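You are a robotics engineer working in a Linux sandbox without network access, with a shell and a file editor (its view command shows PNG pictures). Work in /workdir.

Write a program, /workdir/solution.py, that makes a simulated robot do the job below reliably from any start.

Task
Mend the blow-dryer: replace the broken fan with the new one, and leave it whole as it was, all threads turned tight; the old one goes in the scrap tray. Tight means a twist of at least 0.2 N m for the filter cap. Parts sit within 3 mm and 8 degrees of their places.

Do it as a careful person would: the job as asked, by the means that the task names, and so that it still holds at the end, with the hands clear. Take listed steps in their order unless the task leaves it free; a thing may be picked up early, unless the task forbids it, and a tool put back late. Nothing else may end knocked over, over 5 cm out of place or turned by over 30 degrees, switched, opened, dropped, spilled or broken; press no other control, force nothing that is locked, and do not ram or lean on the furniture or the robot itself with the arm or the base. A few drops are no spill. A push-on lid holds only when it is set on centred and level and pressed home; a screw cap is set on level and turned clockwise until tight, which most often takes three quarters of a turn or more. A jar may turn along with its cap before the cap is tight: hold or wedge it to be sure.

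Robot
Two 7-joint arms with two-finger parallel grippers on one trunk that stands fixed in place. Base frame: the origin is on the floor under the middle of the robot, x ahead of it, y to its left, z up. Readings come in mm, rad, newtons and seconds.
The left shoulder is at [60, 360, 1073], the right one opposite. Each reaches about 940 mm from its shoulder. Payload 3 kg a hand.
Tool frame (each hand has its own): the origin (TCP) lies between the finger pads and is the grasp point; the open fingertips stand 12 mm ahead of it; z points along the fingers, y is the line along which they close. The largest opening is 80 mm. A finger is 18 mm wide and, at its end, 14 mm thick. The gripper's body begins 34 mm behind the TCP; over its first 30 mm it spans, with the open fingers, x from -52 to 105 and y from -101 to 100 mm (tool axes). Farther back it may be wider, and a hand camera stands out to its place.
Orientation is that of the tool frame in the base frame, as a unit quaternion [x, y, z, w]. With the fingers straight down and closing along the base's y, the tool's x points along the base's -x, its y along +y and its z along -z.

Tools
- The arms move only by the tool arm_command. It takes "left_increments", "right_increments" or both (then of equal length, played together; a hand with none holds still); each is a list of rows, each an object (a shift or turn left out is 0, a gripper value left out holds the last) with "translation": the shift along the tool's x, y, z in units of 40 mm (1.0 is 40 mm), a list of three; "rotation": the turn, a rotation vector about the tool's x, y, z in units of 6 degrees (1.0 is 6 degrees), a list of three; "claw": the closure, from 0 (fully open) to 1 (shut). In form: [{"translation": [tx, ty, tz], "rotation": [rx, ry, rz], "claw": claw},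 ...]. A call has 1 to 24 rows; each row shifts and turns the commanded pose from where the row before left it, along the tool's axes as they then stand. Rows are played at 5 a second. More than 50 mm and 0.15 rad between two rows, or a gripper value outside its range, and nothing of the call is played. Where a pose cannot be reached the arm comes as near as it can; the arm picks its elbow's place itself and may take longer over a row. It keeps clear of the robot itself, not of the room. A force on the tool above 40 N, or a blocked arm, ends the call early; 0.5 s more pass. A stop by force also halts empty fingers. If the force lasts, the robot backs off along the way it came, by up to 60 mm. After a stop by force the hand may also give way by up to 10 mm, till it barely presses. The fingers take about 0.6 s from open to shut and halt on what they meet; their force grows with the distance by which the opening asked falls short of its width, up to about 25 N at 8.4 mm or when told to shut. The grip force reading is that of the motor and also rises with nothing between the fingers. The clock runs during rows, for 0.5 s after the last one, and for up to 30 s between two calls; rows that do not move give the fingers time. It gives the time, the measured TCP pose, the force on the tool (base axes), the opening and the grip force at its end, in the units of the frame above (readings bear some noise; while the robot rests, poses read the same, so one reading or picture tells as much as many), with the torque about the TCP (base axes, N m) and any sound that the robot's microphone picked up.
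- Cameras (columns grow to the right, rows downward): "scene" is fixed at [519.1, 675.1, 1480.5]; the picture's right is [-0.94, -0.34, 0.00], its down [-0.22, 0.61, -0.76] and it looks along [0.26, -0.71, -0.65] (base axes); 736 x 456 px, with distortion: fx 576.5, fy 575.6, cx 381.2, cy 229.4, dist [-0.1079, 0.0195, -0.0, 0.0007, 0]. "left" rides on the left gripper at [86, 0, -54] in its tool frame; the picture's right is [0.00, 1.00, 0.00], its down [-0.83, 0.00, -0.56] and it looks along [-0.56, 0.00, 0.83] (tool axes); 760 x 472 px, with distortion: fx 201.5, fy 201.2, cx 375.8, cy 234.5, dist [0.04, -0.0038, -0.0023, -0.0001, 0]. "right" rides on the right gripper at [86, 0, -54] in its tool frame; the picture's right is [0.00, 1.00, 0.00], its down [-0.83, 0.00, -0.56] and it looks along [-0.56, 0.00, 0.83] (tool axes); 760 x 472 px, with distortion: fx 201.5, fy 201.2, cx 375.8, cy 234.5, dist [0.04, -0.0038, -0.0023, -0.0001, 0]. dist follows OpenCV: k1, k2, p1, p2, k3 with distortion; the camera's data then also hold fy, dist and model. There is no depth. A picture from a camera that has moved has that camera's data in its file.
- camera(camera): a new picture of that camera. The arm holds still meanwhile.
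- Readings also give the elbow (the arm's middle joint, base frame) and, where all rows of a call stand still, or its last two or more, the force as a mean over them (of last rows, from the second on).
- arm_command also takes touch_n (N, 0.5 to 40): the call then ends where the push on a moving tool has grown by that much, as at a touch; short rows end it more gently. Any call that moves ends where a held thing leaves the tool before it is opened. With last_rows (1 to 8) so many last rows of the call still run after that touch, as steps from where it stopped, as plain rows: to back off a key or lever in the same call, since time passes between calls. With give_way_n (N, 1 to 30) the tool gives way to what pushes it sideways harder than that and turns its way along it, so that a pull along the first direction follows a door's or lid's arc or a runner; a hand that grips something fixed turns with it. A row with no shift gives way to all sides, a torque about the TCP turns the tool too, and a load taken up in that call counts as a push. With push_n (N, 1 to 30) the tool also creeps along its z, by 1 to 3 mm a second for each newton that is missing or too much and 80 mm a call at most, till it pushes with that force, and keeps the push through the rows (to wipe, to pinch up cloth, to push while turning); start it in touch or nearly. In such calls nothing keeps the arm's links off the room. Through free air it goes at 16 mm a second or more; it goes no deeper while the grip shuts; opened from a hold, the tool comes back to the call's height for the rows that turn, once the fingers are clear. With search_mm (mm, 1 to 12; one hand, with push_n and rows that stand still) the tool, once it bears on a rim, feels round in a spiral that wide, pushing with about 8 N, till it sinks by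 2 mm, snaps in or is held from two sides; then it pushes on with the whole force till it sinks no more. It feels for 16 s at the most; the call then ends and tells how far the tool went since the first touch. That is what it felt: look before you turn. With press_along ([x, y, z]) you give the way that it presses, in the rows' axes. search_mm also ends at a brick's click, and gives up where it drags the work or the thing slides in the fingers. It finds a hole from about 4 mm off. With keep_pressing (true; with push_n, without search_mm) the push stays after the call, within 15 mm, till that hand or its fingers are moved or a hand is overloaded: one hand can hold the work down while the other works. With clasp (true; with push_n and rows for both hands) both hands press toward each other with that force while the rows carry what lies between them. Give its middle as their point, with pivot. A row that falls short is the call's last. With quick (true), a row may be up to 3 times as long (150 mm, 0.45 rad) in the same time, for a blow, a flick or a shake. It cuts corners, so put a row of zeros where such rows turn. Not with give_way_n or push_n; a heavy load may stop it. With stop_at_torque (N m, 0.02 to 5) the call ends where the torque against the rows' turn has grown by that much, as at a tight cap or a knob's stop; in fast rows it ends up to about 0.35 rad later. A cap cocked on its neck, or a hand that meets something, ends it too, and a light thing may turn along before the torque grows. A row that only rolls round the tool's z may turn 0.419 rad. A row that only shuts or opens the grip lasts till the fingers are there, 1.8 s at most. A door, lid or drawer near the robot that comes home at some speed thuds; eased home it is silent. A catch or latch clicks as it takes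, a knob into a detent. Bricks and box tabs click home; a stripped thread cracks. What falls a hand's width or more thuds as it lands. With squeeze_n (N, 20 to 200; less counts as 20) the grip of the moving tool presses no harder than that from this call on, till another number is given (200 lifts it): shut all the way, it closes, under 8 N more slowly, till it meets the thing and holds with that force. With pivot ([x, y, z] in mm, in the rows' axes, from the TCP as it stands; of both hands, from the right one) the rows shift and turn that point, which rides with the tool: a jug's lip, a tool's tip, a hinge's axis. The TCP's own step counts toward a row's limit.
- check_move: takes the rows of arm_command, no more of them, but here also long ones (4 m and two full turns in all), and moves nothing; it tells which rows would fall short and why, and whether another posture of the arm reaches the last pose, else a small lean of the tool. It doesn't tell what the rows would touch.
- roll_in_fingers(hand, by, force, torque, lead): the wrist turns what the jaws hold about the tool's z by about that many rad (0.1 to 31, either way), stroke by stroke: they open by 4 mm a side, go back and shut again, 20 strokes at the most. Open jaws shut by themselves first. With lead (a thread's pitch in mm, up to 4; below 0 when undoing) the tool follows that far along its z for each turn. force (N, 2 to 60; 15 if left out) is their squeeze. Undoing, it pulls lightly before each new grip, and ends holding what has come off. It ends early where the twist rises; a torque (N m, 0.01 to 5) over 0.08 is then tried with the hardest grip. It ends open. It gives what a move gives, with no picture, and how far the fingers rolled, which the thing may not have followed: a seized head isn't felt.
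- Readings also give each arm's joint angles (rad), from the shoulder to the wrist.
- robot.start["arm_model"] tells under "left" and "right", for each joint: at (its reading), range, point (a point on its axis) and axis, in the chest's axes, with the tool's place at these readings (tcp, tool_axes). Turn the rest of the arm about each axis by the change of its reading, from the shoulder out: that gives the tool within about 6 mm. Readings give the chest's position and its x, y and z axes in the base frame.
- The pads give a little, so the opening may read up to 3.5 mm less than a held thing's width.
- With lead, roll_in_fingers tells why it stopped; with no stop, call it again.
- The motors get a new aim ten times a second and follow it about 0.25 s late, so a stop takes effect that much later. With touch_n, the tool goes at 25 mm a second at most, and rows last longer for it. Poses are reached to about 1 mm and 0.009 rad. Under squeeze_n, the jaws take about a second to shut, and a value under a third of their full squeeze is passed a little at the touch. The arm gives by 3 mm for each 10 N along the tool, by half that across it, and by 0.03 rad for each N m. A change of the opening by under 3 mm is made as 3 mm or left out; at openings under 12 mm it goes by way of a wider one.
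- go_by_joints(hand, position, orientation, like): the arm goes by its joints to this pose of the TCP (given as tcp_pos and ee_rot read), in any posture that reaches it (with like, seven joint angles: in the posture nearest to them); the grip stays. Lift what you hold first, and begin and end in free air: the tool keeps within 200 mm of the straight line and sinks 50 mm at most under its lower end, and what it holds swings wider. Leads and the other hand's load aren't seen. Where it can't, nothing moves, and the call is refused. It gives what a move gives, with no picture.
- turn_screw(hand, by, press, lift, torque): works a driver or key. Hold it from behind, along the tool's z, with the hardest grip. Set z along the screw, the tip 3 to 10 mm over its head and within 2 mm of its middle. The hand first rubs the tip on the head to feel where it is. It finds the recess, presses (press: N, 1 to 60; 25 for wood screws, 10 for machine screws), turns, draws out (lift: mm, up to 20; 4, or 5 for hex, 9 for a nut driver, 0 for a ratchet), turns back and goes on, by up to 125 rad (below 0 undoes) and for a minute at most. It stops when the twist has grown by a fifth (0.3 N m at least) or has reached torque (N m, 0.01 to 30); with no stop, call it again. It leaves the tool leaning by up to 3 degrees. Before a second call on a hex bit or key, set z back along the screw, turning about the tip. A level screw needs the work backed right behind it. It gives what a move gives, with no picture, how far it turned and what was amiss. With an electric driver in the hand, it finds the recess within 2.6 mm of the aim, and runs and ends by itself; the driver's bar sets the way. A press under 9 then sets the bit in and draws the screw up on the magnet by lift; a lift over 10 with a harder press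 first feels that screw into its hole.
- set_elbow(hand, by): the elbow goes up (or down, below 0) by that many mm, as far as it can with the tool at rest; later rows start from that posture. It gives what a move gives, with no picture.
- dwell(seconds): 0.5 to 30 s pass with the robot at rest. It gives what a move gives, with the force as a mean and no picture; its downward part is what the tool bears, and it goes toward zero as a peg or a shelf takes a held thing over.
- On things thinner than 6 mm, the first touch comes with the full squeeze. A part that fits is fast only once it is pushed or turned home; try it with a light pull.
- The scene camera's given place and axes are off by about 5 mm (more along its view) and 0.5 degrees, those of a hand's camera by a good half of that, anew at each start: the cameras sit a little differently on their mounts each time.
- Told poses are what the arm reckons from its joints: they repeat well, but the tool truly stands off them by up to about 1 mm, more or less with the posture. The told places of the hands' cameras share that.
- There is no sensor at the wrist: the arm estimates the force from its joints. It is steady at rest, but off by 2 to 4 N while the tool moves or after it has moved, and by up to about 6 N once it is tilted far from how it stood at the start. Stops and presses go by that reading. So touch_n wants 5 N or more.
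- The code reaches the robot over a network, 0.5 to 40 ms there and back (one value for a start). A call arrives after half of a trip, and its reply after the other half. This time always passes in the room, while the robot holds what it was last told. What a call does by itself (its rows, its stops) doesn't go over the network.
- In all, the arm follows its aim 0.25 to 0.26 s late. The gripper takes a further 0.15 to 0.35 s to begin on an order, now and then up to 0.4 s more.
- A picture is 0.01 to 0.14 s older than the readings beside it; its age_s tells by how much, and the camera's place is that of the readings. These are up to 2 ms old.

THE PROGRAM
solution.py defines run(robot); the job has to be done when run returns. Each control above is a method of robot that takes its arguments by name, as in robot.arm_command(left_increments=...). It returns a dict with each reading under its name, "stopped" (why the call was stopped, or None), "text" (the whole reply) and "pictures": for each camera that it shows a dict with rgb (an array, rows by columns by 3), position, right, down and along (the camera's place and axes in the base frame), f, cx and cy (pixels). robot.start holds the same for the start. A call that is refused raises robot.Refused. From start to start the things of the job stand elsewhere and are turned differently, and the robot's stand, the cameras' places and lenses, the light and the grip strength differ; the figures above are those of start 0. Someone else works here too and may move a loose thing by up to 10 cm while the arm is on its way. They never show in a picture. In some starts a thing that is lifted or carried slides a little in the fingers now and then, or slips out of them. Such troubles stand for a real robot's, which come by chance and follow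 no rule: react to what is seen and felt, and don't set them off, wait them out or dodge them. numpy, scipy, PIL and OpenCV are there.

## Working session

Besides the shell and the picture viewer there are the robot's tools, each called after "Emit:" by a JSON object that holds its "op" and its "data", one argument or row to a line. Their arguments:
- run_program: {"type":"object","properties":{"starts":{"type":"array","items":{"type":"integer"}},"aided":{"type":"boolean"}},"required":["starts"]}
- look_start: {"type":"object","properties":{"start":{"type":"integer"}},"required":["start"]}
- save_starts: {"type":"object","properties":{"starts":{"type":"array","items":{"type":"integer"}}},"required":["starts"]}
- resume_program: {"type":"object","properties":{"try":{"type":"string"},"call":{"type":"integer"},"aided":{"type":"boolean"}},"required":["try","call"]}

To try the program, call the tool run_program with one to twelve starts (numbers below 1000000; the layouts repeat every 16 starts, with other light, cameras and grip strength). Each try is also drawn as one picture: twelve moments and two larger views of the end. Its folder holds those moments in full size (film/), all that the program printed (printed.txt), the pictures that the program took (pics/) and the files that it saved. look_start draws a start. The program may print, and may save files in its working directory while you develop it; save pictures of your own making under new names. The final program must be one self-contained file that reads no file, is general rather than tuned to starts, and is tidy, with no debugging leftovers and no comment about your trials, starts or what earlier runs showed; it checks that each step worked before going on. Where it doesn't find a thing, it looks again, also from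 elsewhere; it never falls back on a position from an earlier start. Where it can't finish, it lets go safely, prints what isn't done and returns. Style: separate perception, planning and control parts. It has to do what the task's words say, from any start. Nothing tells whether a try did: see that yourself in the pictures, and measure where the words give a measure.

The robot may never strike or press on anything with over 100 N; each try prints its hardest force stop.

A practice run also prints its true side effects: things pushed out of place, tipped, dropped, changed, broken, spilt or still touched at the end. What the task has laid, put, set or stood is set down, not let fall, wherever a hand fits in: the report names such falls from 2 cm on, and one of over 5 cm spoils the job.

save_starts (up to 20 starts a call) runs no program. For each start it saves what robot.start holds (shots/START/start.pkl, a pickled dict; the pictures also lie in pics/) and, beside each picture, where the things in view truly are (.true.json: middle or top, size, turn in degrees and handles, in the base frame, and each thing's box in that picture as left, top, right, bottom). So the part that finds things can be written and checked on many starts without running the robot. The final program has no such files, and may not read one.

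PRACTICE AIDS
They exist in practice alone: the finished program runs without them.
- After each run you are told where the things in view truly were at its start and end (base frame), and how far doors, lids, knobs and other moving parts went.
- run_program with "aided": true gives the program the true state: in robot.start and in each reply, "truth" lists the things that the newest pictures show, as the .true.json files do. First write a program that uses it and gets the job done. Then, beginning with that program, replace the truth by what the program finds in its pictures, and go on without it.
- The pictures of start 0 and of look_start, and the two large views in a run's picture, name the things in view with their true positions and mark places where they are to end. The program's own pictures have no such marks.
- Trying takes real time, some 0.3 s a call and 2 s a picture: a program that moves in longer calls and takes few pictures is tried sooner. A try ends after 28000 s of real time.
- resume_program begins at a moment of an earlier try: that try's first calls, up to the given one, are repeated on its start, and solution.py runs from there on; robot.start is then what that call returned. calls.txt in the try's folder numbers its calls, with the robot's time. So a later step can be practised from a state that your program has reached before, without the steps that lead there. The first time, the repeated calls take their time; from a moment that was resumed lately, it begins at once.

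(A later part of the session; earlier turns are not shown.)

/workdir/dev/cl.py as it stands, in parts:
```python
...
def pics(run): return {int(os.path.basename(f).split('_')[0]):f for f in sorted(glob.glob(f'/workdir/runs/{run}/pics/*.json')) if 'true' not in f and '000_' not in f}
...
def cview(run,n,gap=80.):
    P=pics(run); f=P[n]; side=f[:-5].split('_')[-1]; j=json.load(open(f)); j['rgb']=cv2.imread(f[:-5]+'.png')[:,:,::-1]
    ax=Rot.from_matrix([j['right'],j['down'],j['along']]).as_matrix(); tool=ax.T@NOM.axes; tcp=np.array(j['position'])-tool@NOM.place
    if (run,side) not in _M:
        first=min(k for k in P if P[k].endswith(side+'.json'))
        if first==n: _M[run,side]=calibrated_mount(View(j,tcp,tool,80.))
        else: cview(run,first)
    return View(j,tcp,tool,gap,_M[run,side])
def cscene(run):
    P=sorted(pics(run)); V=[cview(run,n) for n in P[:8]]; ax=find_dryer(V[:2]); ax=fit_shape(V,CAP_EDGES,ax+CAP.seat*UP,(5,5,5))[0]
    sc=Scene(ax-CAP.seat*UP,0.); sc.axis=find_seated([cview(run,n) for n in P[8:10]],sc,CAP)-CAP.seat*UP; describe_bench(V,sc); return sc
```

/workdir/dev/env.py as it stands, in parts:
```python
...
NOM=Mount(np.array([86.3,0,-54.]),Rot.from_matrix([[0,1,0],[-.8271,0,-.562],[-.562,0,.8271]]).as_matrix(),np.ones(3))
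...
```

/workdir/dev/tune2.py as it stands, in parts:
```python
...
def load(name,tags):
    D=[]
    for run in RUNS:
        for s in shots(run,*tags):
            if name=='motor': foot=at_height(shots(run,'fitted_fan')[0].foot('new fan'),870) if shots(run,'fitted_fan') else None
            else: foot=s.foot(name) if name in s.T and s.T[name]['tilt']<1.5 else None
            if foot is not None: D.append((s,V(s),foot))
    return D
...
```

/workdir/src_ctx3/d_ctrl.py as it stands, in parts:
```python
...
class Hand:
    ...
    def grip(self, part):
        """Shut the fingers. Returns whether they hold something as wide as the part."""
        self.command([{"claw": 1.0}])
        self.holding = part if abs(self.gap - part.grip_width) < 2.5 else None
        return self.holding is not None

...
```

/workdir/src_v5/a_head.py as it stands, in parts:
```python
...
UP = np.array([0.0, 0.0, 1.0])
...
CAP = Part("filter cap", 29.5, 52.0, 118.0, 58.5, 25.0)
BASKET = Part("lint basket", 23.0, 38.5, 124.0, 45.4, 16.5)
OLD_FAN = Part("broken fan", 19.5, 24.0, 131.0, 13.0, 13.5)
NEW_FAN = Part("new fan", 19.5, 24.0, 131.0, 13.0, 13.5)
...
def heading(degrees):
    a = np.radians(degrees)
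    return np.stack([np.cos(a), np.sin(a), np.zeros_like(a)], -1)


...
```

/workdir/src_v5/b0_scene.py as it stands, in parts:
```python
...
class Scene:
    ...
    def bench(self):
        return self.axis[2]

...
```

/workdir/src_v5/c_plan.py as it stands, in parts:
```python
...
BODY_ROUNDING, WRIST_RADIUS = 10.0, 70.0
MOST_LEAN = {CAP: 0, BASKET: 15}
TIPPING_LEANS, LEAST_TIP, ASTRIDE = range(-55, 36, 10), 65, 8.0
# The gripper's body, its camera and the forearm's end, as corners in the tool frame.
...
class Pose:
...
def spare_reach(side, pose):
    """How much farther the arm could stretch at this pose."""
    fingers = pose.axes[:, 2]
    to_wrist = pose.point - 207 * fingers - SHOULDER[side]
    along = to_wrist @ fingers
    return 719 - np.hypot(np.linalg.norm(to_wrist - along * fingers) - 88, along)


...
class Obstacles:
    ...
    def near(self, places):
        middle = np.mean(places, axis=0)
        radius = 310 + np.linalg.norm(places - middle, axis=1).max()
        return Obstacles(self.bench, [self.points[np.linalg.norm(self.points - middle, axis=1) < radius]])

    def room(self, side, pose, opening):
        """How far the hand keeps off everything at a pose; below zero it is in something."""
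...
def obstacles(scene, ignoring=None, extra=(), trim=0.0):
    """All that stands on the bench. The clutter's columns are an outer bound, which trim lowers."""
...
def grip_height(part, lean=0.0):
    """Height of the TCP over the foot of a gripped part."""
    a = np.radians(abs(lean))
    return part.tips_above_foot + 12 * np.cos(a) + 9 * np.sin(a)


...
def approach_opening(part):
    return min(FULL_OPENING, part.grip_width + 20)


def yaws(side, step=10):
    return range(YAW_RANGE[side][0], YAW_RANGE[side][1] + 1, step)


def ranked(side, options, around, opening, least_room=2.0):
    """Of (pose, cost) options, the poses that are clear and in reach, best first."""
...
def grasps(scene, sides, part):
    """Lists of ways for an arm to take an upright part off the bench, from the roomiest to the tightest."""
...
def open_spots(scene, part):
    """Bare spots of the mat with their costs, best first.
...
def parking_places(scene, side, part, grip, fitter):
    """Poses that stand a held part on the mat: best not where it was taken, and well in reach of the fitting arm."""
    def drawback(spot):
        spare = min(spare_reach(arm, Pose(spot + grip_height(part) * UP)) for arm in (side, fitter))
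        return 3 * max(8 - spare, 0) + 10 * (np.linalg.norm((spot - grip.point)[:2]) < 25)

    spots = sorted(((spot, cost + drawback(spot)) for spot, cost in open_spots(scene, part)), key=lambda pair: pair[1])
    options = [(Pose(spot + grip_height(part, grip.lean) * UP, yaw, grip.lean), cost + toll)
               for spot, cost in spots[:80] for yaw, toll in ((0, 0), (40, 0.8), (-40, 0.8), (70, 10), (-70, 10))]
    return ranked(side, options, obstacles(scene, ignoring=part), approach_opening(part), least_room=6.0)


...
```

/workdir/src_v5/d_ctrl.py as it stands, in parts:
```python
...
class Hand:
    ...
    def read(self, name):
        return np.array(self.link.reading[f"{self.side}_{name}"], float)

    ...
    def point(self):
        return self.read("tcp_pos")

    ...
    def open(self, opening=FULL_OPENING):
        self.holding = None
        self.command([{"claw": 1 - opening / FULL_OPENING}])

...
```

Emit:
{"op": "run_program", "data": {
  "starts": [111,112,113,114,115,116,117,118,119,120,121,122]
}}

```text
start 111: the program ran to its end; ended at 386 s after 208 calls; force stops 0; side effects: none; picture: runs/051_start111/film.png
truly, at the start (base frame, mm): new fan middle [574.0, 157.0, 752.0], turned -127.0 degrees; filter cap middle [728.0, 112.0, 884.0], turned -25.0 degrees; scrap tray top [758.0, -18.0, 744.0], turned -90.0 degrees; little funnel middle [703.0, -116.0, 762.0], turned -90.0 degrees; square lotion bottle middle [708.0, -183.0, 779.0], turned -82.0 degrees; cord inlet middle [596.0, 355.0, 750.0], turned -90.0 degrees; little pot middle [613.0, -156.0, 753.0], turned -90.0 degrees; capacitor middle [588.0, 435.0, 750.0], turned -90.0 degrees; little pot middle [613.0, -236.0, 753.0], turned -90.0 degrees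; square shampoo bottle middle [788.0, -116.0, 779.0], turned -82.0 degrees; square spray bottle middle [788.0, -183.0, 779.0], turned -82.0 degrees; switch block middle [596.0, 507.0, 750.0], turned -90.0 degrees; scrap tray middle [758.0, -18.0, 753.0], turned -90.0 degrees; cold shot button middle [666.0, 506.0, 750.0], turned -90.0 degrees; blow-dryer body middle [750.0, 158.0, 813.0], turned -25.0 degrees; top shell middle [730.0, 398.0, 763.0], turned -90.0 degrees
truly, at the end (base frame, mm): lint basket middle [728.0, 113.0, 883.0], turned -24.0 degrees; filter cap middle [728.0, 113.0, 884.0], turned -27.0 degrees; broken fan middle [758.0, -17.0, 756.0], turned -105.0 degrees; scrap tray top [759.0, -18.0, 744.0], turned -90.0 degrees; cord inlet middle [596.0, 355.0, 750.0], turned -90.0 degrees; capacitor middle [588.0, 435.0, 750.0], turned -90.0 degrees; pot lid middle [613.0, -406.0, 746.0], turned -90.0 degrees; switch block middle [596.0, 507.0, 750.0], turned -90.0 degrees; little pot middle [613.0, -236.0, 753.0], turned -90.0 degrees; cold shot button middle [666.0, 506.0, 750.0], turned -90.0 degrees; bottle cap middle [708.0, -456.0, 748.0], turned -90.0 degrees; kit caddy middle [738.0, -321.0, 754.0], turned -90.0 degrees; top shell middle [730.0, 398.0, 763.0], turned -90.0 degrees; little pot middle [613.0, -156.0, 753.0], turned -90.0 degrees; square lotion bottle middle [708.0, -183.0, 779.0], turned -82.0 degrees; bottom shell middle [690.0, 593.0, 771.0], turned -90.0 degrees
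The blow-dryer is mended.

start 112: the program ran to its end; ended at 387 s after 211 calls; force stops 0; side effects: none; picture: runs/051_start112/film.png
truly, at the start (base frame, mm): new fan middle [661.0, 149.0, 752.0], turned -91.0 degrees; filter cap middle [778.0, 112.0, 884.0], turned -25.0 degrees; scrap tray top [808.0, -18.0, 744.0], turned -90.0 degrees; square lotion bottle middle [758.0, -183.0, 779.0], turned -82.0 degrees; little pot middle [663.0, -156.0, 753.0], turned -90.0 degrees; little funnel middle [753.0, -116.0, 762.0], turned -90.0 degrees; little pot middle [663.0, -236.0, 753.0], turned -90.0 degrees; square spray bottle middle [838.0, -183.0, 779.0], turned -82.0 degrees; cord inlet middle [646.0, 355.0, 750.0], turned -90.0 degrees; square shampoo bottle middle [838.0, -116.0, 779.0], turned -82.0 degrees; kit caddy middle [788.0, -321.0, 754.0], turned -90.0 degrees; capacitor middle [638.0, 435.0, 750.0], turned -90.0 degrees; blow-dryer body middle [800.0, 158.0, 813.0], turned -25.0 degrees; pot lid middle [663.0, -406.0, 746.0], turned -90.0 degrees; scrap tray middle [808.0, -18.0, 753.0], turned -90.0 degrees
truly, at the end (base frame, mm): lint basket middle [779.0, 112.0, 883.0], turned -22.0 degrees; filter cap middle [778.0, 112.0, 884.0], turned -27.0 degrees; broken fan middle [804.0, -35.0, 756.0], turned -75.0 degrees; scrap tray top [808.0, -18.0, 744.0], turned -90.0 degrees; capacitor middle [638.0, 435.0, 750.0], turned -90.0 degrees; cord inlet middle [646.0, 355.0, 750.0], turned -90.0 degrees; pot lid middle [663.0, -406.0, 746.0], turned -90.0 degrees; little pot middle [663.0, -236.0, 753.0], turned -90.0 degrees; cold shot button middle [716.0, 506.0, 750.0], turned -90.0 degrees; bottle cap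 middle [758.0, -456.0, 748.0], turned -90.0 degrees; little pot middle [663.0, -156.0, 753.0], turned -90.0 degrees; kit caddy middle [788.0, -321.0, 754.0], turned -90.0 degrees; top shell middle [780.0, 398.0, 763.0], turned -90.0 degrees; square lotion bottle middle [758.0, -183.0, 779.0], turned -82.0 degrees
The blow-dryer is mended.

start 113: the program ran to its end; ended at 385 s after 213 calls; force stops 0; side effects: none; picture: runs/051_start113/film.png
truly, at the start (base frame, mm): new fan middle [709.0, 174.0, 752.0], turned -117.0 degrees; filter cap middle [728.0, 12.0, 884.0], turned -25.0 degrees; scrap tray top [758.0, -118.0, 744.0], turned -90.0 degrees; little funnel middle [703.0, -216.0, 762.0], turned -90.0 degrees; square lotion bottle middle [708.0, -283.0, 779.0], turned -82.0 degrees; little pot middle [613.0, -256.0, 753.0], turned -90.0 degrees; square shampoo bottle middle [788.0, -216.0, 779.0], turned -82.0 degrees; cord inlet middle [596.0, 255.0, 750.0], turned -90.0 degrees; square spray bottle middle [788.0, -283.0, 779.0], turned -82.0 degrees; little pot middle [613.0, -336.0, 753.0], turned -90.0 degrees; blow-dryer body middle [750.0, 58.0, 813.0], turned -25.0 degrees; capacitor middle [588.0, 335.0, 750.0], turned -90.0 degrees; scrap tray middle [758.0, -118.0, 753.0], turned -90.0 degrees; switch block middle [596.0, 407.0, 750.0], turned -90.0 degrees; top shell middle [730.0, 298.0, 763.0], turned -90.0 degrees; cold shot button middle [666.0, 407.0, 750.0], turned -90.0 degrees
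truly, at the end (base frame, mm): lint basket middle [728.0, 13.0, 883.0], turned -24.0 degrees; filter cap middle [729.0, 13.0, 884.0], turned -27.0 degrees; broken fan middle [756.0, -119.0, 756.0], turned -115.0 degrees; scrap tray top [758.0, -118.0, 744.0], turned -90.0 degrees; capacitor middle [588.0, 335.0, 750.0], turned -90.0 degrees; little pot middle [613.0, -336.0, 753.0], turned -90.0 degrees; cord inlet middle [596.0, 255.0, 750.0], turned -90.0 degrees; little pot middle [613.0, -256.0, 753.0], turned -90.0 degrees; pot lid middle [613.0, -506.0, 746.0], turned -90.0 degrees; cold shot button middle [666.0, 407.0, 750.0], turned -90.0 degrees; square lotion bottle middle [708.0, -283.0, 779.0], turned -82.0 degrees; bottom shell middle [690.0, 493.0, 771.0], turned -90.0 degrees; kit caddy middle [738.0, -421.0, 754.0], turned -90.0 degrees; little funnel middle [703.0, -216.0, 762.0], turned -90.0 degrees; top shell middle [730.0, 298.0, 763.0], turned -90.0 degrees; bottle cap middle [708.0, -556.0, 748.0], turned -90.0 degrees
The blow-dryer is mended.

start 114: the program ran to its end; ended at 397 s after 219 calls; force stops 0; side effects: none; picture: runs/051_start114/film.png
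truly, at the start (base frame, mm): new fan middle [791.0, 228.0, 752.0], turned -83.0 degrees; filter cap middle [728.0, 62.0, 884.0], turned -25.0 degrees; scrap tray top [758.0, -68.0, 744.0], turned -90.0 degrees; capacitor middle [588.0, 385.0, 750.0], turned -90.0 degrees; cord inlet middle [596.0, 305.0, 750.0], turned -90.0 degrees; switch block middle [596.0, 457.0, 750.0], turned -90.0 degrees; cold shot button middle [666.0, 457.0, 750.0], turned -90.0 degrees; top shell middle [730.0, 348.0, 763.0], turned -90.0 degrees; little pot middle [613.0, -206.0, 753.0], turned -90.0 degrees; bottom shell middle [690.0, 543.0, 771.0], turned -90.0 degrees; little funnel middle [703.0, -166.0, 762.0], turned -90.0 degrees; square lotion bottle middle [708.0, -233.0, 779.0], turned -82.0 degrees; little pot middle [613.0, -286.0, 753.0], turned -90.0 degrees; blow-dryer body middle [750.0, 108.0, 813.0], turned -25.0 degrees
truly, at the end (base frame, mm): lint basket middle [728.0, 63.0, 883.0], turned -22.0 degrees; filter cap middle [728.0, 62.0, 884.0], turned -27.0 degrees; broken fan middle [755.0, -68.0, 756.0], turned -115.0 degrees; scrap tray top [761.0, -68.0, 744.0], turned -90.0 degrees; capacitor middle [588.0, 385.0, 750.0], turned -90.0 degrees; cord inlet middle [596.0, 305.0, 750.0], turned -90.0 degrees; switch block middle [596.0, 457.0, 750.0], turned -90.0 degrees; pot lid middle [613.0, -456.0, 746.0], turned -90.0 degrees; little pot middle [613.0, -286.0, 753.0], turned -90.0 degrees; cold shot button middle [666.0, 457.0, 750.0], turned -90.0 degrees; little pot middle [613.0, -206.0, 753.0], turned -90.0 degrees; square lotion bottle middle [708.0, -233.0, 779.0], turned -82.0 degrees; kit caddy middle [738.0, -371.0, 754.0], turned -90.0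 degrees; bottle cap middle [708.0, -506.0, 748.0], turned -90.0 degrees; top shell middle [730.0, 348.0, 763.0], turned -90.0 degrees; bottom shell middle [690.0, 543.0, 771.0], turned -90.0 degrees
The blow-dryer is mended.

start 115: the program ran to its end; ended at 399 s after 224 calls; force stops 0; side effects: none; picture: runs/051_start115/film.png
truly, at the start (base frame, mm): new fan middle [680.0, 128.0, 752.0], turned -111.0 degrees; filter cap middle [778.0, 12.0, 884.0], turned -25.0 degrees; scrap tray top [808.0, -118.0, 744.0], turned -90.0 degrees; little pot middle [663.0, -256.0, 753.0], turned -90.0 degrees; little pot middle [663.0, -336.0, 753.0], turned -90.0 degrees; little funnel middle [753.0, -216.0, 762.0], turned -90.0 degrees; square lotion bottle middle [758.0, -283.0, 779.0], turned -82.0 degrees; square shampoo bottle middle [838.0, -216.0, 779.0], turned -82.0 degrees; blow-dryer body middle [800.0, 58.0, 813.0], turned -25.0 degrees; scrap tray middle [808.0, -118.0, 753.0], turned -90.0 degrees; square spray bottle middle [838.0, -283.0, 779.0], turned -82.0 degrees; cord inlet middle [646.0, 255.0, 750.0], turned -90.0 degrees; capacitor middle [638.0, 335.0, 750.0], turned -90.0 degrees
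truly, at the end (base frame, mm): lint basket middle [778.0, 12.0, 883.0], turned -25.0 degrees; filter cap middle [778.0, 12.0, 884.0], turned -24.0 degrees; broken fan middle [801.0, -117.0, 756.0], turned -105.0 degrees; scrap tray top [809.0, -118.0, 744.0], turned -90.0 degrees; capacitor middle [638.0, 335.0, 750.0], turned -90.0 degrees; switch block middle [646.0, 406.0, 750.0], turned -90.0 degrees; little pot middle [663.0, -336.0, 753.0], turned -90.0 degrees; cord inlet middle [646.0, 255.0, 750.0], turned -90.0 degrees; little pot middle [663.0, -256.0, 753.0], turned -90.0 degrees; pot lid middle [663.0, -506.0, 746.0], turned -90.0 degrees; cold shot button middle [716.0, 406.0, 750.0], turned -90.0 degrees; square lotion bottle middle [758.0, -283.0, 779.0], turned -82.0 degrees; bottom shell middle [740.0, 493.0, 771.0], turned -90.0 degrees; little funnel middle [753.0, -216.0, 762.0], turned -90.0 degrees; kit caddy middle [788.0, -421.0, 754.0], turned -90.0 degrees; top shell middle [780.0, 298.0, 763.0], turned -90.0 degrees
The blow-dryer is mended.

start 116: the program ran to its end; ended at 384 s after 205 calls; force stops 0; side effects: none; picture: runs/051_start116/film.png
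truly, at the start (base frame, mm): new fan middle [594.0, 69.0, 752.0], turned -91.0 degrees; filter cap middle [728.0, -38.0, 884.0], turned -25.0 degrees; scrap tray top [758.0, -168.0, 744.0], turned -90.0 degrees; little funnel middle [703.0, -266.0, 762.0], turned -90.0 degrees; square lotion bottle middle [708.0, -333.0, 779.0], turned -82.0 degrees; little pot middle [613.0, -306.0, 753.0], turned -90.0 degrees; little pot middle [613.0, -386.0, 753.0], turned -90.0 degrees; square shampoo bottle middle [788.0, -266.0, 779.0], turned -82.0 degrees; square spray bottle middle [788.0, -333.0, 779.0], turned -82.0 degrees; scrap tray middle [758.0, -168.0, 753.0], turned -90.0 degrees; cord inlet middle [596.0, 205.0, 750.0], turned -90.0 degrees; blow-dryer body middle [750.0, 8.0, 813.0], turned -25.0 degrees; capacitor middle [588.0, 285.0, 750.0], turned -90.0 degrees; kit caddy middle [738.0, -471.0, 754.0], turned -90.0 degrees; top shell middle [730.0, 248.0, 763.0], turned -90.0 degrees; switch block middle [596.0, 357.0, 750.0], turned -90.0 degrees
truly, at the end (base frame, mm): new fan middle [729.0, -38.0, 883.0], turned -91.0 degrees; filter cap middle [729.0, -38.0, 884.0], turned 154.0 degrees; broken fan middle [753.0, -166.0, 756.0], turned -106.0 degrees; scrap tray top [758.0, -168.0, 744.0], turned -90.0 degrees; switch block middle [596.0, 357.0, 750.0], turned -90.0 degrees; little pot middle [613.0, -386.0, 753.0], turned -90.0 degrees; capacitor middle [588.0, 285.0, 750.0], turned -90.0 degrees; little pot middle [613.0, -306.0, 753.0], turned -90.0 degrees; cold shot button middle [666.0, 357.0, 750.0], turned -90.0 degrees; square lotion bottle middle [708.0, -333.0, 779.0], turned -82.0 degrees; cord inlet middle [596.0, 205.0, 750.0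], turned -90.0 degrees; bottom shell middle [690.0, 443.0, 771.0], turned -90.0 degrees; pot lid middle [613.0, -556.0, 746.0], turned -90.0 degrees; little funnel middle [703.0, -266.0, 762.0], turned -90.0 degrees; mouth grille middle [682.0, 570.0, 761.0], turned 0.0 degrees; kit caddy middle [738.0, -471.0, 754.0], turned -90.0 degrees
The blow-dryer is mended.

start 117: the program ran to its end; ended at 382 s after 220 calls; force stops 0; side effects: none; picture: runs/051_start117/film.png
truly, at the start (base frame, mm): new fan middle [646.0, 103.0, 752.0], turned -80.0 degrees; filter cap middle [778.0, 62.0, 884.0], turned -25.0 degrees; scrap tray top [808.0, -68.0, 744.0], turned -90.0 degrees; cord inlet middle [646.0, 305.0, 750.0], turned -90.0 degrees; capacitor middle [638.0, 385.0, 750.0], turned -90.0 degrees; blow-dryer body middle [800.0, 108.0, 813.0], turned -25.0 degrees; top shell middle [780.0, 348.0, 763.0], turned -90.0 degrees; switch block middle [646.0, 456.0, 750.0], turned -90.0 degrees; cold shot button middle [716.0, 456.0, 750.0], turned -90.0 degrees; little pot middle [663.0, -206.0, 753.0], turned -90.0 degrees; bottom shell middle [740.0, 543.0, 771.0], turned -90.0 degrees
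truly, at the end (base frame, mm): lint basket middle [778.0, 62.0, 883.0], turned -24.0 degrees; filter cap middle [778.0, 62.0, 884.0], turned -28.0 degrees; broken fan middle [789.0, -66.0, 756.0], turned -114.0 degrees; scrap tray top [809.0, -68.0, 744.0], turned -90.0 degrees; capacitor middle [638.0, 385.0, 750.0], turned -90.0 degrees; cord inlet middle [646.0, 305.0, 750.0], turned -90.0 degrees; switch block middle [646.0, 456.0, 750.0], turned -90.0 degrees; pot lid middle [663.0, -456.0, 746.0], turned -90.0 degrees; little pot middle [663.0, -286.0, 753.0], turned -90.0 degrees; cold shot button middle [716.0, 456.0, 750.0], turned -90.0 degrees; little pot middle [663.0, -206.0, 753.0], turned -90.0 degrees; square lotion bottle middle [758.0, -233.0, 779.0], turned -82.0 degrees; kit caddy middle [788.0, -371.0, 754.0], turned -90.0 degrees; bottle cap middle [758.0, -506.0, 748.0], turned -90.0 degrees; bottom shell middle [740.0, 543.0, 771.0], turned -90.0 degrees; top shell middle [780.0, 348.0, 763.0], turned -90.0 degrees
The blow-dryer is mended.

start 118: the program ran to its end; ended at 383 s after 213 calls; force stops 0; side effects: none; picture: runs/051_start118/film.png
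truly, at the start (base frame, mm): lint basket middle [728.0, 12.0, 883.0], turned -25.0 degrees; new fan middle [574.0, 135.0, 752.0], turned -119.0 degrees; filter cap middle [728.0, 12.0, 884.0], turned -25.0 degrees; scrap tray top [758.0, -118.0, 744.0], turned -90.0 degrees; little funnel middle [703.0, -216.0, 762.0], turned -90.0 degrees; square lotion bottle middle [708.0, -283.0, 779.0], turned -82.0 degrees; little pot middle [613.0, -256.0, 753.0], turned -90.0 degrees; cord inlet middle [596.0, 255.0, 750.0], turned -90.0 degrees; capacitor middle [588.0, 335.0, 750.0], turned -90.0 degrees; little pot middle [613.0, -336.0, 753.0], turned -90.0 degrees; square shampoo bottle middle [788.0, -216.0, 779.0], turned -82.0 degrees; switch block middle [596.0, 407.0, 750.0], turned -90.0 degrees; blow-dryer body middle [750.0, 58.0, 813.0], turned -25.0 degrees; square spray bottle middle [788.0, -283.0, 779.0], turned -82.0 degrees; cold shot button middle [666.0, 406.0, 750.0], turned -90.0 degrees; scrap tray middle [758.0, -118.0, 753.0], turned -90.0 degrees
truly, at the end (base frame, mm): lint basket middle [728.0, 12.0, 883.0], turned -25.0 degrees; filter cap middle [728.0, 12.0, 884.0], turned -27.0 degrees; broken fan middle [752.0, -116.0, 756.0], turned -103.0 degrees; scrap tray top [760.0, -118.0, 744.0], turned -90.0 degrees; capacitor middle [588.0, 335.0, 750.0], turned -90.0 degrees; little pot middle [613.0, -336.0, 753.0], turned -90.0 degrees; cord inlet middle [596.0, 255.0, 750.0], turned -90.0 degrees; little pot middle [613.0, -256.0, 753.0], turned -90.0 degrees; pot lid middle [613.0, -506.0, 746.0], turned -90.0 degrees; cold shot button middle [666.0, 406.0, 750.0], turned -90.0 degrees; square lotion bottle middle [708.0, -283.0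, 779.0], turned -82.0 degrees; bottom shell middle [690.0, 493.0, 771.0], turned -90.0 degrees; kit caddy middle [738.0, -421.0, 754.0], turned -90.0 degrees; little funnel middle [703.0, -216.0, 762.0], turned -90.0 degrees; top shell middle [730.0, 298.0, 763.0], turned -90.0 degrees; bottle cap middle [708.0, -556.0, 748.0], turned -90.0 degrees
The blow-dryer is mended.

start 119: the program ran to its end; ended at 261 s after 141 calls; force stops 0; side effects: none; picture: runs/051_start119/film.png
truly, at the start (base frame, mm): lint basket middle [728.0, 12.0, 883.0], turned -25.0 degrees; new fan middle [739.0, 185.0, 752.0], turned -92.0 degrees; filter cap middle [728.0, 12.0, 884.0], turned -25.0 degrees; scrap tray top [758.0, -118.0, 744.0], turned -90.0 degrees; little pot middle [613.0, -256.0, 753.0], turned -90.0 degrees; little pot middle [613.0, -336.0, 753.0], turned -90.0 degrees; square lotion bottle middle [708.0, -283.0, 779.0], turned -82.0 degrees; little funnel middle [703.0, -216.0, 762.0], turned -90.0 degrees; cord inlet middle [596.0, 255.0, 750.0], turned -90.0 degrees; capacitor middle [588.0, 335.0, 750.0], turned -90.0 degrees; square spray bottle middle [788.0, -283.0, 779.0], turned -82.0 degrees; square shampoo bottle middle [788.0, -216.0, 779.0], turned -82.0 degrees; switch block middle [596.0, 407.0, 750.0], turned -90.0 degrees; pot lid middle [613.0, -506.0, 746.0], turned -90.0 degrees; kit caddy middle [738.0, -421.0, 754.0], turned -90.0 degrees; scrap tray middle [758.0, -118.0, 753.0], turned -90.0 degrees
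truly, at the end (base frame, mm): lint basket middle [618.0, -29.0, 759.0], turned -25.0 degrees; new fan middle [740.0, 186.0, 752.0], turned -93.0 degrees; filter cap middle [637.0, 111.0, 766.0], turned -26.0 degrees; broken fan middle [753.0, -117.0, 756.0], turned -109.0 degrees; scrap tray top [760.0, -119.0, 744.0], turned -90.0 degrees; capacitor middle [588.0, 335.0, 750.0], turned -90.0 degrees; little pot middle [613.0, -336.0, 753.0], turned -90.0 degrees; cord inlet middle [596.0, 255.0, 750.0], turned -90.0 degrees; little pot middle [613.0, -256.0, 753.0], turned -90.0 degrees; cold shot button middle [666.0, 406.0, 750.0], turned -90.0 degrees; pot lid middle [613.0, -506.0, 746.0], turned -90.0 degrees; square lotion bottle middle [708.0, -283.0, 779.0], turned -82.0 degrees; bottom shell middle [690.0, 493.0, 771.0], turned -90.0 degrees; kit caddy middle [738.0, -421.0, 754.0], turned -90.0 degrees; little funnel middle [703.0, -216.0, 762.0], turned -90.0 degrees; top shell middle [730.0, 298.0, 763.0], turned -90.0 degrees
Trying again, because the new fan has slid in the fingers.
Trying again, because the left hand has no clear way to a bare spot.
Trying again, because the left hand has no clear way to a bare spot.
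Trying again, because the left hand has no clear way to a bare spot.
Trying again, because the left hand has no clear way to a bare spot.
Trying again, because the left hand has no clear way to a bare spot.
Trying again, because the left hand has no clear way to a bare spot.
Could not press the new fan on, because the left hand has no clear way to a bare spot.
The left hand could not be cleared, because the left hand has no clear way to a bare spot.
Not done: press the new fan on; put the lint basket back; screw the filter cap tight.

start 120: the program ran to its end; ended at 382 s after 211 calls; force stops 0; side effects: none; picture: runs/051_start120/film.png
truly, at the start (base frame, mm): new fan middle [618.0, 129.0, 752.0], turned -77.0 degrees; filter cap middle [728.0, 12.0, 884.0], turned -25.0 degrees; scrap tray top [758.0, -118.0, 744.0], turned -90.0 degrees; little pot middle [613.0, -256.0, 753.0], turned -90.0 degrees; little funnel middle [703.0, -216.0, 762.0], turned -90.0 degrees; square lotion bottle middle [708.0, -283.0, 779.0], turned -82.0 degrees; little pot middle [613.0, -336.0, 753.0], turned -90.0 degrees; cord inlet middle [596.0, 255.0, 750.0], turned -90.0 degrees; square shampoo bottle middle [788.0, -216.0, 779.0], turned -82.0 degrees; square spray bottle middle [788.0, -283.0, 779.0], turned -82.0 degrees; capacitor middle [588.0, 335.0, 750.0], turned -90.0 degrees; scrap tray middle [758.0, -118.0, 753.0], turned -90.0 degrees; blow-dryer body middle [750.0, 58.0, 813.0], turned -25.0 degrees; kit caddy middle [738.0, -421.0, 754.0], turned -90.0 degrees; switch block middle [596.0, 407.0, 750.0], turned -90.0 degrees; pot lid middle [613.0, -506.0, 746.0], turned -90.0 degrees
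truly, at the end (base frame, mm): lint basket middle [728.0, 13.0, 883.0], turned -23.0 degrees; filter cap middle [729.0, 13.0, 884.0], turned -26.0 degrees; broken fan middle [751.0, -116.0, 756.0], turned -106.0 degrees; scrap tray top [759.0, -118.0, 744.0], turned -90.0 degrees; capacitor middle [588.0, 335.0, 750.0], turned -90.0 degrees; little pot middle [613.0, -336.0, 753.0], turned -90.0 degrees; cord inlet middle [596.0, 255.0, 750.0], turned -90.0 degrees; little pot middle [613.0, -256.0, 753.0], turned -90.0 degrees; pot lid middle [613.0, -506.0, 746.0], turned -90.0 degrees; cold shot button middle [666.0, 406.0, 750.0], turned -90.0 degrees; square lotion bottle middle [708.0, -283.0, 779.0], turned -82.0 degrees; bottom shell middle [690.0, 493.0, 771.0], turned -90.0 degrees; kit caddy middle [738.0, -421.0, 754.0], turned -90.0 degrees; little funnel middle [703.0, -216.0, 762.0], turned -90.0 degrees; top shell middle [730.0, 298.0, 763.0], turned -90.0 degrees; bottle cap middle [708.0, -556.0, 748.0], turned -90.0 degrees
The blow-dryer is mended.

start 121: the program ran to its end; ended at 385 s after 212 calls; force stops 0; side effects: none; picture: runs/051_start121/film.png
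truly, at the start (base frame, mm): new fan middle [645.0, 60.0, 752.0], turned -91.0 degrees; filter cap middle [728.0, 12.0, 884.0], turned -25.0 degrees; scrap tray top [758.0, -118.0, 744.0], turned -90.0 degrees; little pot middle [613.0, -256.0, 753.0], turned -90.0 degrees; little funnel middle [703.0, -216.0, 762.0], turned -90.0 degrees; square lotion bottle middle [708.0, -283.0, 779.0], turned -82.0 degrees; little pot middle [613.0, -336.0, 753.0], turned -90.0 degrees; square shampoo bottle middle [788.0, -216.0, 779.0], turned -82.0 degrees; square spray bottle middle [788.0, -283.0, 779.0], turned -82.0 degrees; scrap tray middle [758.0, -118.0, 753.0], turned -90.0 degrees; blow-dryer body middle [750.0, 58.0, 813.0], turned -25.0 degrees; cord inlet middle [596.0, 255.0, 750.0], turned -90.0 degrees; top shell middle [730.0, 298.0, 763.0], turned -90.0 degrees; kit caddy middle [738.0, -421.0, 754.0], turned -90.0 degrees; capacitor middle [588.0, 335.0, 750.0], turned -90.0 degrees; pot lid middle [613.0, -506.0, 746.0], turned -90.0 degrees
truly, at the end (base frame, mm): lint basket middle [727.0, 13.0, 883.0], turned -25.0 degrees; filter cap middle [728.0, 13.0, 884.0], turned -27.0 degrees; broken fan middle [754.0, -118.0, 756.0], turned -116.0 degrees; scrap tray top [759.0, -118.0, 744.0], turned -90.0 degrees; capacitor middle [588.0, 335.0, 750.0], turned -90.0 degrees; little pot middle [613.0, -336.0, 753.0], turned -90.0 degrees; cord inlet middle [596.0, 255.0, 750.0], turned -90.0 degrees; little pot middle [613.0, -256.0, 753.0], turned -90.0 degrees; pot lid middle [613.0, -506.0, 746.0], turned -90.0 degrees; cold shot button middle [666.0, 406.0, 750.0], turned -90.0 degrees; square lotion bottle middle [708.0, -283.0, 779.0], turned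 -82.0 degrees; bottom shell middle [690.0, 493.0, 771.0], turned -90.0 degrees; kit caddy middle [738.0, -421.0, 754.0], turned -90.0 degrees; little funnel middle [703.0, -216.0, 762.0], turned -90.0 degrees; top shell middle [730.0, 298.0, 763.0], turned -90.0 degrees; bottle cap middle [708.0, -556.0, 748.0], turned -90.0 degrees
The blow-dryer is mended.

start 122: the program ran to its end; ended at 581 s after 321 calls; force stops 0; side effects: none; picture: runs/051_start122/film.png
truly, at the start (base frame, mm): lint basket middle [778.0, -88.0, 883.0], turned -25.0 degrees; new fan middle [687.0, -9.0, 752.0], turned -83.0 degrees; filter cap middle [778.0, -88.0, 884.0], turned -25.0 degrees; scrap tray top [808.0, -218.0, 744.0], turned -90.0 degrees; capacitor middle [638.0, 235.0, 750.0], turned -90.0 degrees; cord inlet middle [646.0, 155.0, 750.0], turned -90.0 degrees; switch block middle [646.0, 307.0, 750.0], turned -90.0 degrees; little pot middle [663.0, -356.0, 753.0], turned -90.0 degrees; cold shot button middle [716.0, 307.0, 750.0], turned -90.0 degrees; little pot middle [663.0, -436.0, 753.0], turned -90.0 degrees; square lotion bottle middle [758.0, -383.0, 779.0], turned -82.0 degrees; little funnel middle [753.0, -316.0, 762.0], turned -90.0 degrees; top shell middle [780.0, 198.0, 763.0], turned -90.0 degrees; bottom shell middle [740.0, 393.0, 771.0], turned -90.0 degrees; square spray bottle middle [838.0, -383.0, 779.0], turned -82.0 degrees; square shampoo bottle middle [838.0, -316.0, 779.0], turned -82.0 degrees
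truly, at the end (base frame, mm): lint basket middle [778.0, -88.0, 883.0], turned -24.0 degrees; filter cap middle [778.0, -88.0, 884.0], turned -25.0 degrees; broken fan middle [802.0, -216.0, 756.0], turned -105.0 degrees; scrap tray top [808.0, -218.0, 744.0], turned -90.0 degrees; switch block middle [646.0, 307.0, 750.0], turned -90.0 degrees; little pot middle [663.0, -356.0, 753.0], turned -90.0 degrees; little pot middle [663.0, -436.0, 753.0], turned -90.0 degrees; capacitor middle [638.0, 235.0, 750.0], turned -90.0 degrees; cold shot button middle [716.0, 307.0, 750.0], turned -90.0 degrees; square lotion bottle middle [758.0, -383.0, 779.0], turned -82.0 degrees; little funnel middle [753.0, -316.0, 762.0], turned -90.0 degrees; bottom shell middle [740.0, 393.0, 771.0], turned -90.0 degrees; mouth grille middle [732.0, 520.0, 761.0], turned 0.0 degrees; cord inlet middle [646.0, 155.0, 750.0], turned -90.0 degrees; pot lid middle [663.0, -606.0, 746.0], turned -90.0 degrees; intake screen middle [732.0, 600.0, 764.0], turned 0.0 degrees
Trying again, because the filter cap slipped out of the fingers.
The blow-dryer is mended.
```

```bash
cd /workdir; cat dev/cl.py; cat dev/env.py; cat src/b0_scene.py; tail -25 runs/051_start119/calls.txt; ls runs/051_start119/pics | tr '\n' ' '
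```

```text
# views from clean runs (pics + json only)
from env import *
import json
def pics(run): return {int(os.path.basename(f).split('_')[0]):f for f in sorted(glob.glob(f'/workdir/runs/{run}/pics/*.json')) if 'true' not in f and '000_' not in f}
_M={}
def cview(run,n,gap=80.):
    P=pics(run); f=P[n]; side=f[:-5].split('_')[-1]; j=json.load(open(f)); j['rgb']=cv2.imread(f[:-5]+'.png')[:,:,::-1]
    ax=Rot.from_matrix([j['right'],j['down'],j['along']]).as_matrix(); tool=ax.T@NOM.axes; tcp=np.array(j['position'])-tool@NOM.place
    if (run,side) not in _M:
        first=min(k for k in P if P[k].endswith(side+'.json'))
        if first==n: _M[run,side]=calibrated_mount(View(j,tcp,tool,80.))
        else: cview(run,first)
    return View(j,tcp,tool,gap,_M[run,side])
def cscene(run):
    P=sorted(pics(run)); V=[cview(run,n) for n in P[:8]]; ax=find_dryer(V[:2]); ax=fit_shape(V,CAP_EDGES,ax+CAP.seat*UP,(5,5,5))[0]
    sc=Scene(ax-CAP.seat*UP,0.); sc.axis=find_seated([cview(run,n) for n in P[8:10]],sc,CAP)-CAP.seat*UP; describe_bench(V,sc); return sc
import sys,glob,time,pickle; sys.path.insert(0,'/workdir/dev')
from data import *
for _f in sorted(glob.glob(os.environ.get('SRC','/workdir/src')+'/[abc]*.py')): exec(compile(open(_f).read(),_f,'exec'))
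np.set_printoptions(suppress=True,linewidth=200,precision=2)
NOM=Mount(np.array([86.3,0,-54.]),Rot.from_matrix([[0,1,0],[-.8271,0,-.562],[-.562,0,.8271]]).as_matrix(),np.ones(3))
def V(s,mount=None): return View(s.picture,s.p,s.R,s.gap,mount or (Mount(*s.mount) if getattr(s,'mount',None) else MOUNT.get((s.run,s.side),NOM)))
try: MOUNT={k:Mount(*m) for k,m in pickle.load(open('/workdir/dev/mounts.pkl','rb')).items()}
except Exception: MOUNT={}

def SC(run):
    d=pickle.load(open('/workdir/dev/scenes.pkl','rb'))[run]; L=d['low_clutter']; d['low_clutter']=L[(L[:,1]<d['mat'][:,1].min())|(L[:,1]>d['mat'][:,1].max())]; return Scene(**(d|{'backdrop':Plane(*d['backdrop'])}))

_SCN={}
def scene_of(run):
    if run not in _SCN:
        S=shots(run,'survey'); c=at_height(next(s for s in S[::-1] if 'filter cap' in s.T).foot('filter cap'),740)
        sc=Scene(c,0); describe_bench([V(s) for s in S if 'lookat' not in s.tag and getattr(s,'mount',None)],sc); _SCN[run]=sc
    return _SCN[run]
def at(run,*calls): return [s for s in shots(run) if s.call in calls]


@dataclass(frozen=True)
class Plane:
    point: np.ndarray
    normal: np.ndarray

    def distance(self, points):
        return (points - self.point) @ self.normal


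@dataclass(frozen=True)
class Lie:
    """How a part rests: its middle, how far its top is tilted from upright, and toward which heading."""
    middle: np.ndarray
    tilt: float = 0.0
    yaw: float = 0.0

    @property
    def axes(self):
        return turn("z", self.yaw) @ turn("y", self.tilt)

    def foot(self, part):
        return self.middle - part.height / 2 * self.axes[:, 2]


@dataclass
class Scene:
    """What is known of the bench. Places are those of a thing's foot."""
    axis: np.ndarray
    handle: float
    target: np.ndarray = None
    tray: np.ndarray = None
    tray_yaw: float = 0.0
    backdrop: Plane = None
    mat: np.ndarray = None
    bare_spots: np.ndarray = None
    clutter: np.ndarray = None
    low_clutter: np.ndarray = None
    first_views: list = None
    lying: dict = field(default_factory=dict)
    turned: Counter = field(default_factory=Counter)
    fitted: list = field(default_factory=lambda: [OLD_FAN, BASKET, CAP])

    @property
    def bench(self):
        return self.axis[2]

    @property
    def dryer_height(self):
        return max([SHAFT_TIP] + [part.seat + part.height for part in self.fitted])

    def seat(self, part):
        return self.axis + part.seat * UP

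    def inside_mat(self, points):
        """How far points lie inside the mat's border; below zero they are outside."""
        middles = (self.mat + np.roll(self.mat, 1, axis=0)) / 2
        inward = unit(self.mat.mean(0) - middles)
        return (points[..., :2] @ inward.T - (middles * inward).sum(1)).min(-1)

    def in_tray(self, foot):
        return np.abs((foot - self.tray) @ turn("z", self.tray_yaw))[:2].max() < TRAY_HALF - 10

    def has_room(self, feet, part):
        """Where a part could stand: before the sheet and beside the dryer's stand."""
        return ((self.backdrop.distance(feet) > 0.7 * part.radius)
                & (np.linalg.norm((feet - self.axis)[..., :2], axis=-1) > 28 + part.radius))
117 214.5 s arm_command
118 214.5 s camera
119 217.5 s check_move
120 219.4 s arm_command
121 219.4 s camera
122 220.8 s arm_command
123 226.1 s arm_command
124 228.2 s arm_command
125 228.2 s camera
126 229.0 s arm_command
127 230.7 s arm_command
128 231.4 s arm_command
129 232.1 s arm_command
130 232.8 s arm_command
131 234.3 s arm_command
132 235.4 s arm_command
133 236.5 s arm_command
134 238.8 s arm_command
135 238.8 s camera
136 251.6 s arm_command
137 253.1 s arm_command
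138 255.6 s arm_command
139 256.7 s arm_command
140 258.0 s arm_command
141 261.2 s arm_command
000_left.json 000_left.png 000_right.json 000_right.png 000_scene.json 000_scene.png 005_left.json 005_left.png 006_right.json 006_right.png 010_right.json 010_right.png 012_right.json 012_right.png 014_right.json 014_right.png 018_left.json 018_left.png 020_left.json 020_left.png 023_left.json 023_left.png 027_left.json 027_left.png 030_left.json 030_left.png 034_left.json 034_left.png 037_left.json 037_left.png 060_left.json 060_left.png 063_left.json 063_left.png 067_left.json 067_left.png 087_left.json 087_left.png 091_left.json 091_left.png 094_left.json 094_left.png 118_right.json 118_right.png 121_right.json 121_right.png 128_right.json 128_right.png 129_right.json 129_right.png 134_left.json 134_left.png 137_left.json 137_left.png 141_left.json 141_left.png 145_left.json 145_left.png 156_left.json 156_left.png 
```

View /workdir/runs/051_start119/film.png

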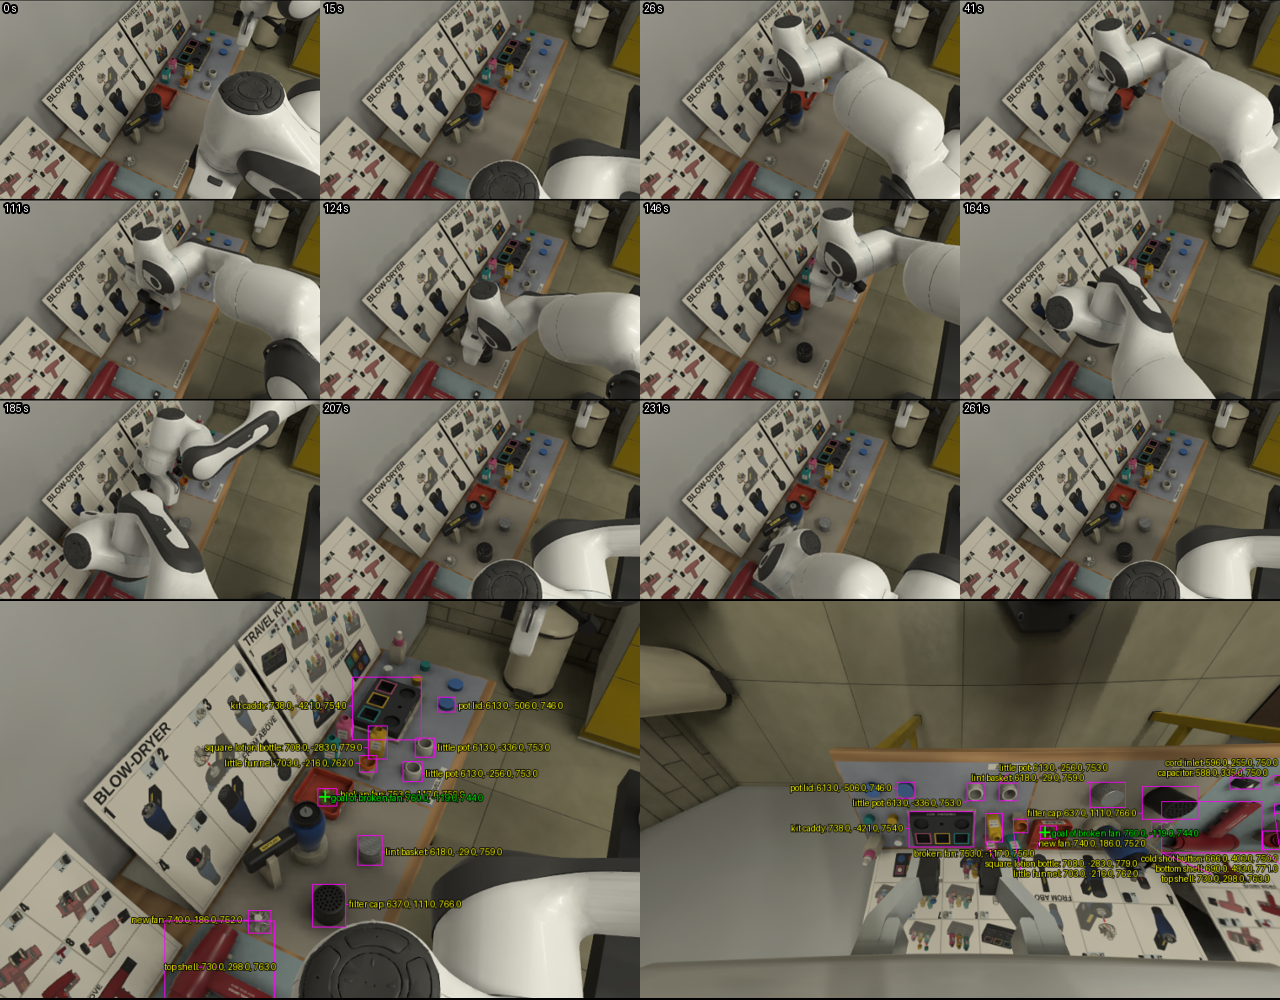

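```bash
cd /workdir/dev; cat > pk2.py <<'EOF'
from cl import *
run='051_start119'; sc=cscene(run)
b=sc.bench
sc.lying={NEW_FAN:np.array([739,185,b]),CAP:np.array([637,111,b]),BASKET:np.array([618,-29,b]),OLD_FAN:np.array([753,-117,b])}; sc.fitted=[]
for n in (141,145,156):
    v=cview(run,n,33.); j=json.load(open(pics(run)[n])); ax=Rot.from_matrix([j['right'],j['down'],j['along']]).as_matrix(); tool=ax.T@NOM.axes
    yaw=np.degrees(np.arctan2(-tool[0,1],tool[1,1])); print(n,np.array(j['position'])-tool@NOM.place,yaw,np.degrees(np.arctan2(tool[:,2]@heading(yaw),-tool[2,2])))
for side,ps in grasps(sc,['left','right'],NEW_FAN):
    print(side,len(ps),[(p.yaw,p.lean) for p in ps[:6]])
    if ps: g=ps[0]; break
sc.lying.pop(NEW_FAN)
sp=open_spots(sc,NEW_FAN); print(len(sp),[(s[:2].round(),round(c,1)) for s,c in sp[:8]])
t=time.time(); print(len(parking_places(sc,'left',NEW_FAN,g,'left')),time.time()-t)
around=obstacles(sc,ignoring=NEW_FAN)
best=[]
for s,c in sp[::3]:
    for yaw in yaws('left',20):
        p=Pose(s+grip_height(NEW_FAN,g.lean)*UP,yaw,g.lean)
        if spare_reach('left',p)>0: best.append((around.near([p.point]).room('left',p,33),yaw,s[:2].round().tolist(),round(spare_reach('left',p))))
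print(sorted(best)[::-1][:12]); print(len([x for x in best if x[0]>6]))
pickle.dump({k:v for k,v in sc.__dict__.items() if k not in('first_views','lying','turned','fitted','backdrop')}|{'b':(sc.backdrop.point,sc.backdrop.normal)},open('sc119.pkl','wb'))
EOF
python pk2.py
```

```text
141 [735.66 183.93 970.  ] 0.13016942876923293 35.017239638641925
145 [735.76 183.99 813.51] 0.16777394741812024 35.022653138020445
156 [726.26  11.4  944.28] -0.11681015072929093 35.066279220247324
left 0 []
right 0 []
left 0 []
right 0 []
left 18 [(-90, -5), (-85, 0), (-90, 0), (-95, 0), (-100, 0), (-105, 0)]
81 [(array([ 637., -118.]), np.float64(-24.6)), (array([ 627., -118.]), np.float64(-23.2)), (array([ 647., -128.]), np.float64(-23.1)), (array([ 647., -118.]), np.float64(-22.8)), (array([ 637., -128.]), np.float64(-22.7)), (array([ 647., -108.]), np.float64(-22.3)), (array([ 617., -118.]), np.float64(-22.0)), (array([ 627., -128.]), np.float64(-21.7))]
284 1.4743356704711914
[(np.float64(16.0), 60, [647.0, -118.0], 45), (np.float64(16.0), 60, [637.0, -118.0], 53), (np.float64(16.0), 60, [627.0, -138.0], 48), (np.float64(16.0), 60, [617.0, -118.0], 68), (np.float64(16.0), 60, [617.0, -138.0], 55), (np.float64(16.0), 60, [597.0, -88.0], 102), (np.float64(16.0), 60, [597.0, -128.0], 77), (np.float64(16.0), 60, [587.0, -128.0], 84), (np.float64(16.0), 60, [577.0, -88.0], 117), (np.float64(16.0), 60, [577.0, -128.0], 92), (np.float64(16.0), 40, [647.0, -118.0], 39), (np.float64(16.0), 40, [637.0, -118.0], 47)]
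210
```

```bash
cd /workdir; python - <<'EOF'
def sub(f,a,b):
    s=open(f).read(); assert s.count(a)==1,(f,a,s.count(a)); open(f,'w').write(s.replace(a,b))
sub('src/c_plan.py','''    """Poses that stand a held part on the mat: best not where it was taken, and well in reach of the fitting arm."""
''','''    """Poses that stand a held part on the mat: best not where it was taken, and well in reach of the fitting arm.

    A hand that leans far tilts the part a little, to keep its camera off the bench.
    """
''')
sub('src/c_plan.py','''    options = [(Pose(spot + grip_height(part, grip.lean) * UP, yaw, grip.lean), cost + toll)
               for spot, cost in spots[:80] for yaw, toll in ((0, 0), (40, 0.8), (-40, 0.8), (70, 10), (-70, 10))]
    return ranked(side, options, obstacles(scene, ignoring=part), approach_opening(part), least_room=6.0)
''','''    options = [(Pose(spot + grip_height(part, grip.lean) * UP, yaw, min(grip.lean, PARKING_LEAN)), cost + toll)
               for spot, cost in spots[:80] for yaw, toll in ((0, 0), (40, 0.8), (-40, 0.8), (70, 10), (-70, 10))]
    places = ranked(side, options, obstacles(scene, ignoring=part), approach_opening(part), least_room=6.0)
    return places[:14] + [grip] if grip.point[2] < scene.bench + part.seat else places
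''')
sub('src/c_plan.py','''MOST_LEAN = {CAP: 0, BASKET: 15}
''','''MOST_LEAN, PARKING_LEAN = {CAP: 0, BASKET: 15}, 30
''')
EOF
cat dev/pk1.py; python -c "
import pickle;print(list(pickle.load(open('/workdir/dev/scenes.pkl','rb'))))"
```

```text
from env import *
import copy
exec(open('/workdir/src_ctx8/c_plan.py').read().split('def parking_places')[1].split('def carrying_height')[0].join(['def old_places','']))
runs=[f'/workdir/runs/022_start{i}' for i in (10,11,14,15,16,17,18,19,20,21,22,23)]+[f'/workdir/runs/025_start{i}' for i in (28,29)]
D=pickle.load(open('/workdir/dev/scenes.pkl','rb')) if 0 else None
rng=np.random.default_rng(0)
def okfrac(sc,w,part,spot):
    n=0
    for i in range(6):
        sc.lying[part]=spot+3*heading(60*i)
        side,poses=next(grasps(sc,[w],part)); n+=bool(poses)
    del sc.lying[part]; return n
for run in runs[int(sys.argv[1])::2]:
    sc=scene_of(run); w=sides_by_reach(sc.seat(CAP)+60*UP)[0]; o='left' if w=='right' else 'right'
    out=f'{run[-7:]} {w[0]} axis{sc.axis[:2].round()}'
    for name,f in (('old',lambda s,side,part: old_places(s,side,part,0)),('new',lambda s,side,part: parking_places(s,side,part,Pose(s.seat(part)),w))):
        s=copy.deepcopy(sc); out+='\n   '+name
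        for part in (CAP,BASKET):
            for side in (o,w):
                t=time.time(); P=f(s,side,part); t=time.time()-t
                if not P: out+=f' {side[0]}:NONE'; continue
                spot=at_height(P[0].point,s.bench)
                out+=f' {side[0]}:{spot[:2].round().astype(int)} y{P[0].yaw} sp{spare_reach(w,P[0]):.0f} ok{okfrac(s,w,part,spot)}'
            s.lying[part]=spot; s.fitted.remove(part); out+=f' ({t:.1f}s) |'
    print(out,flush=True)Traceback (most recent call last):
  File "<string>", line 2, in <module>
    import pickle;print(list(pickle.load(open('/workdir/dev/scenes.pkl','rb'))))
                             ~~~~~~~~~~~^^^^^^^^^^^^^^^^^^^^^^^^^^^^^^^^^^^^^^
AttributeError: Can't get attribute 'Part' on <module '__main__' (<class '_frozen_importlib.BuiltinImporter'>)>
```

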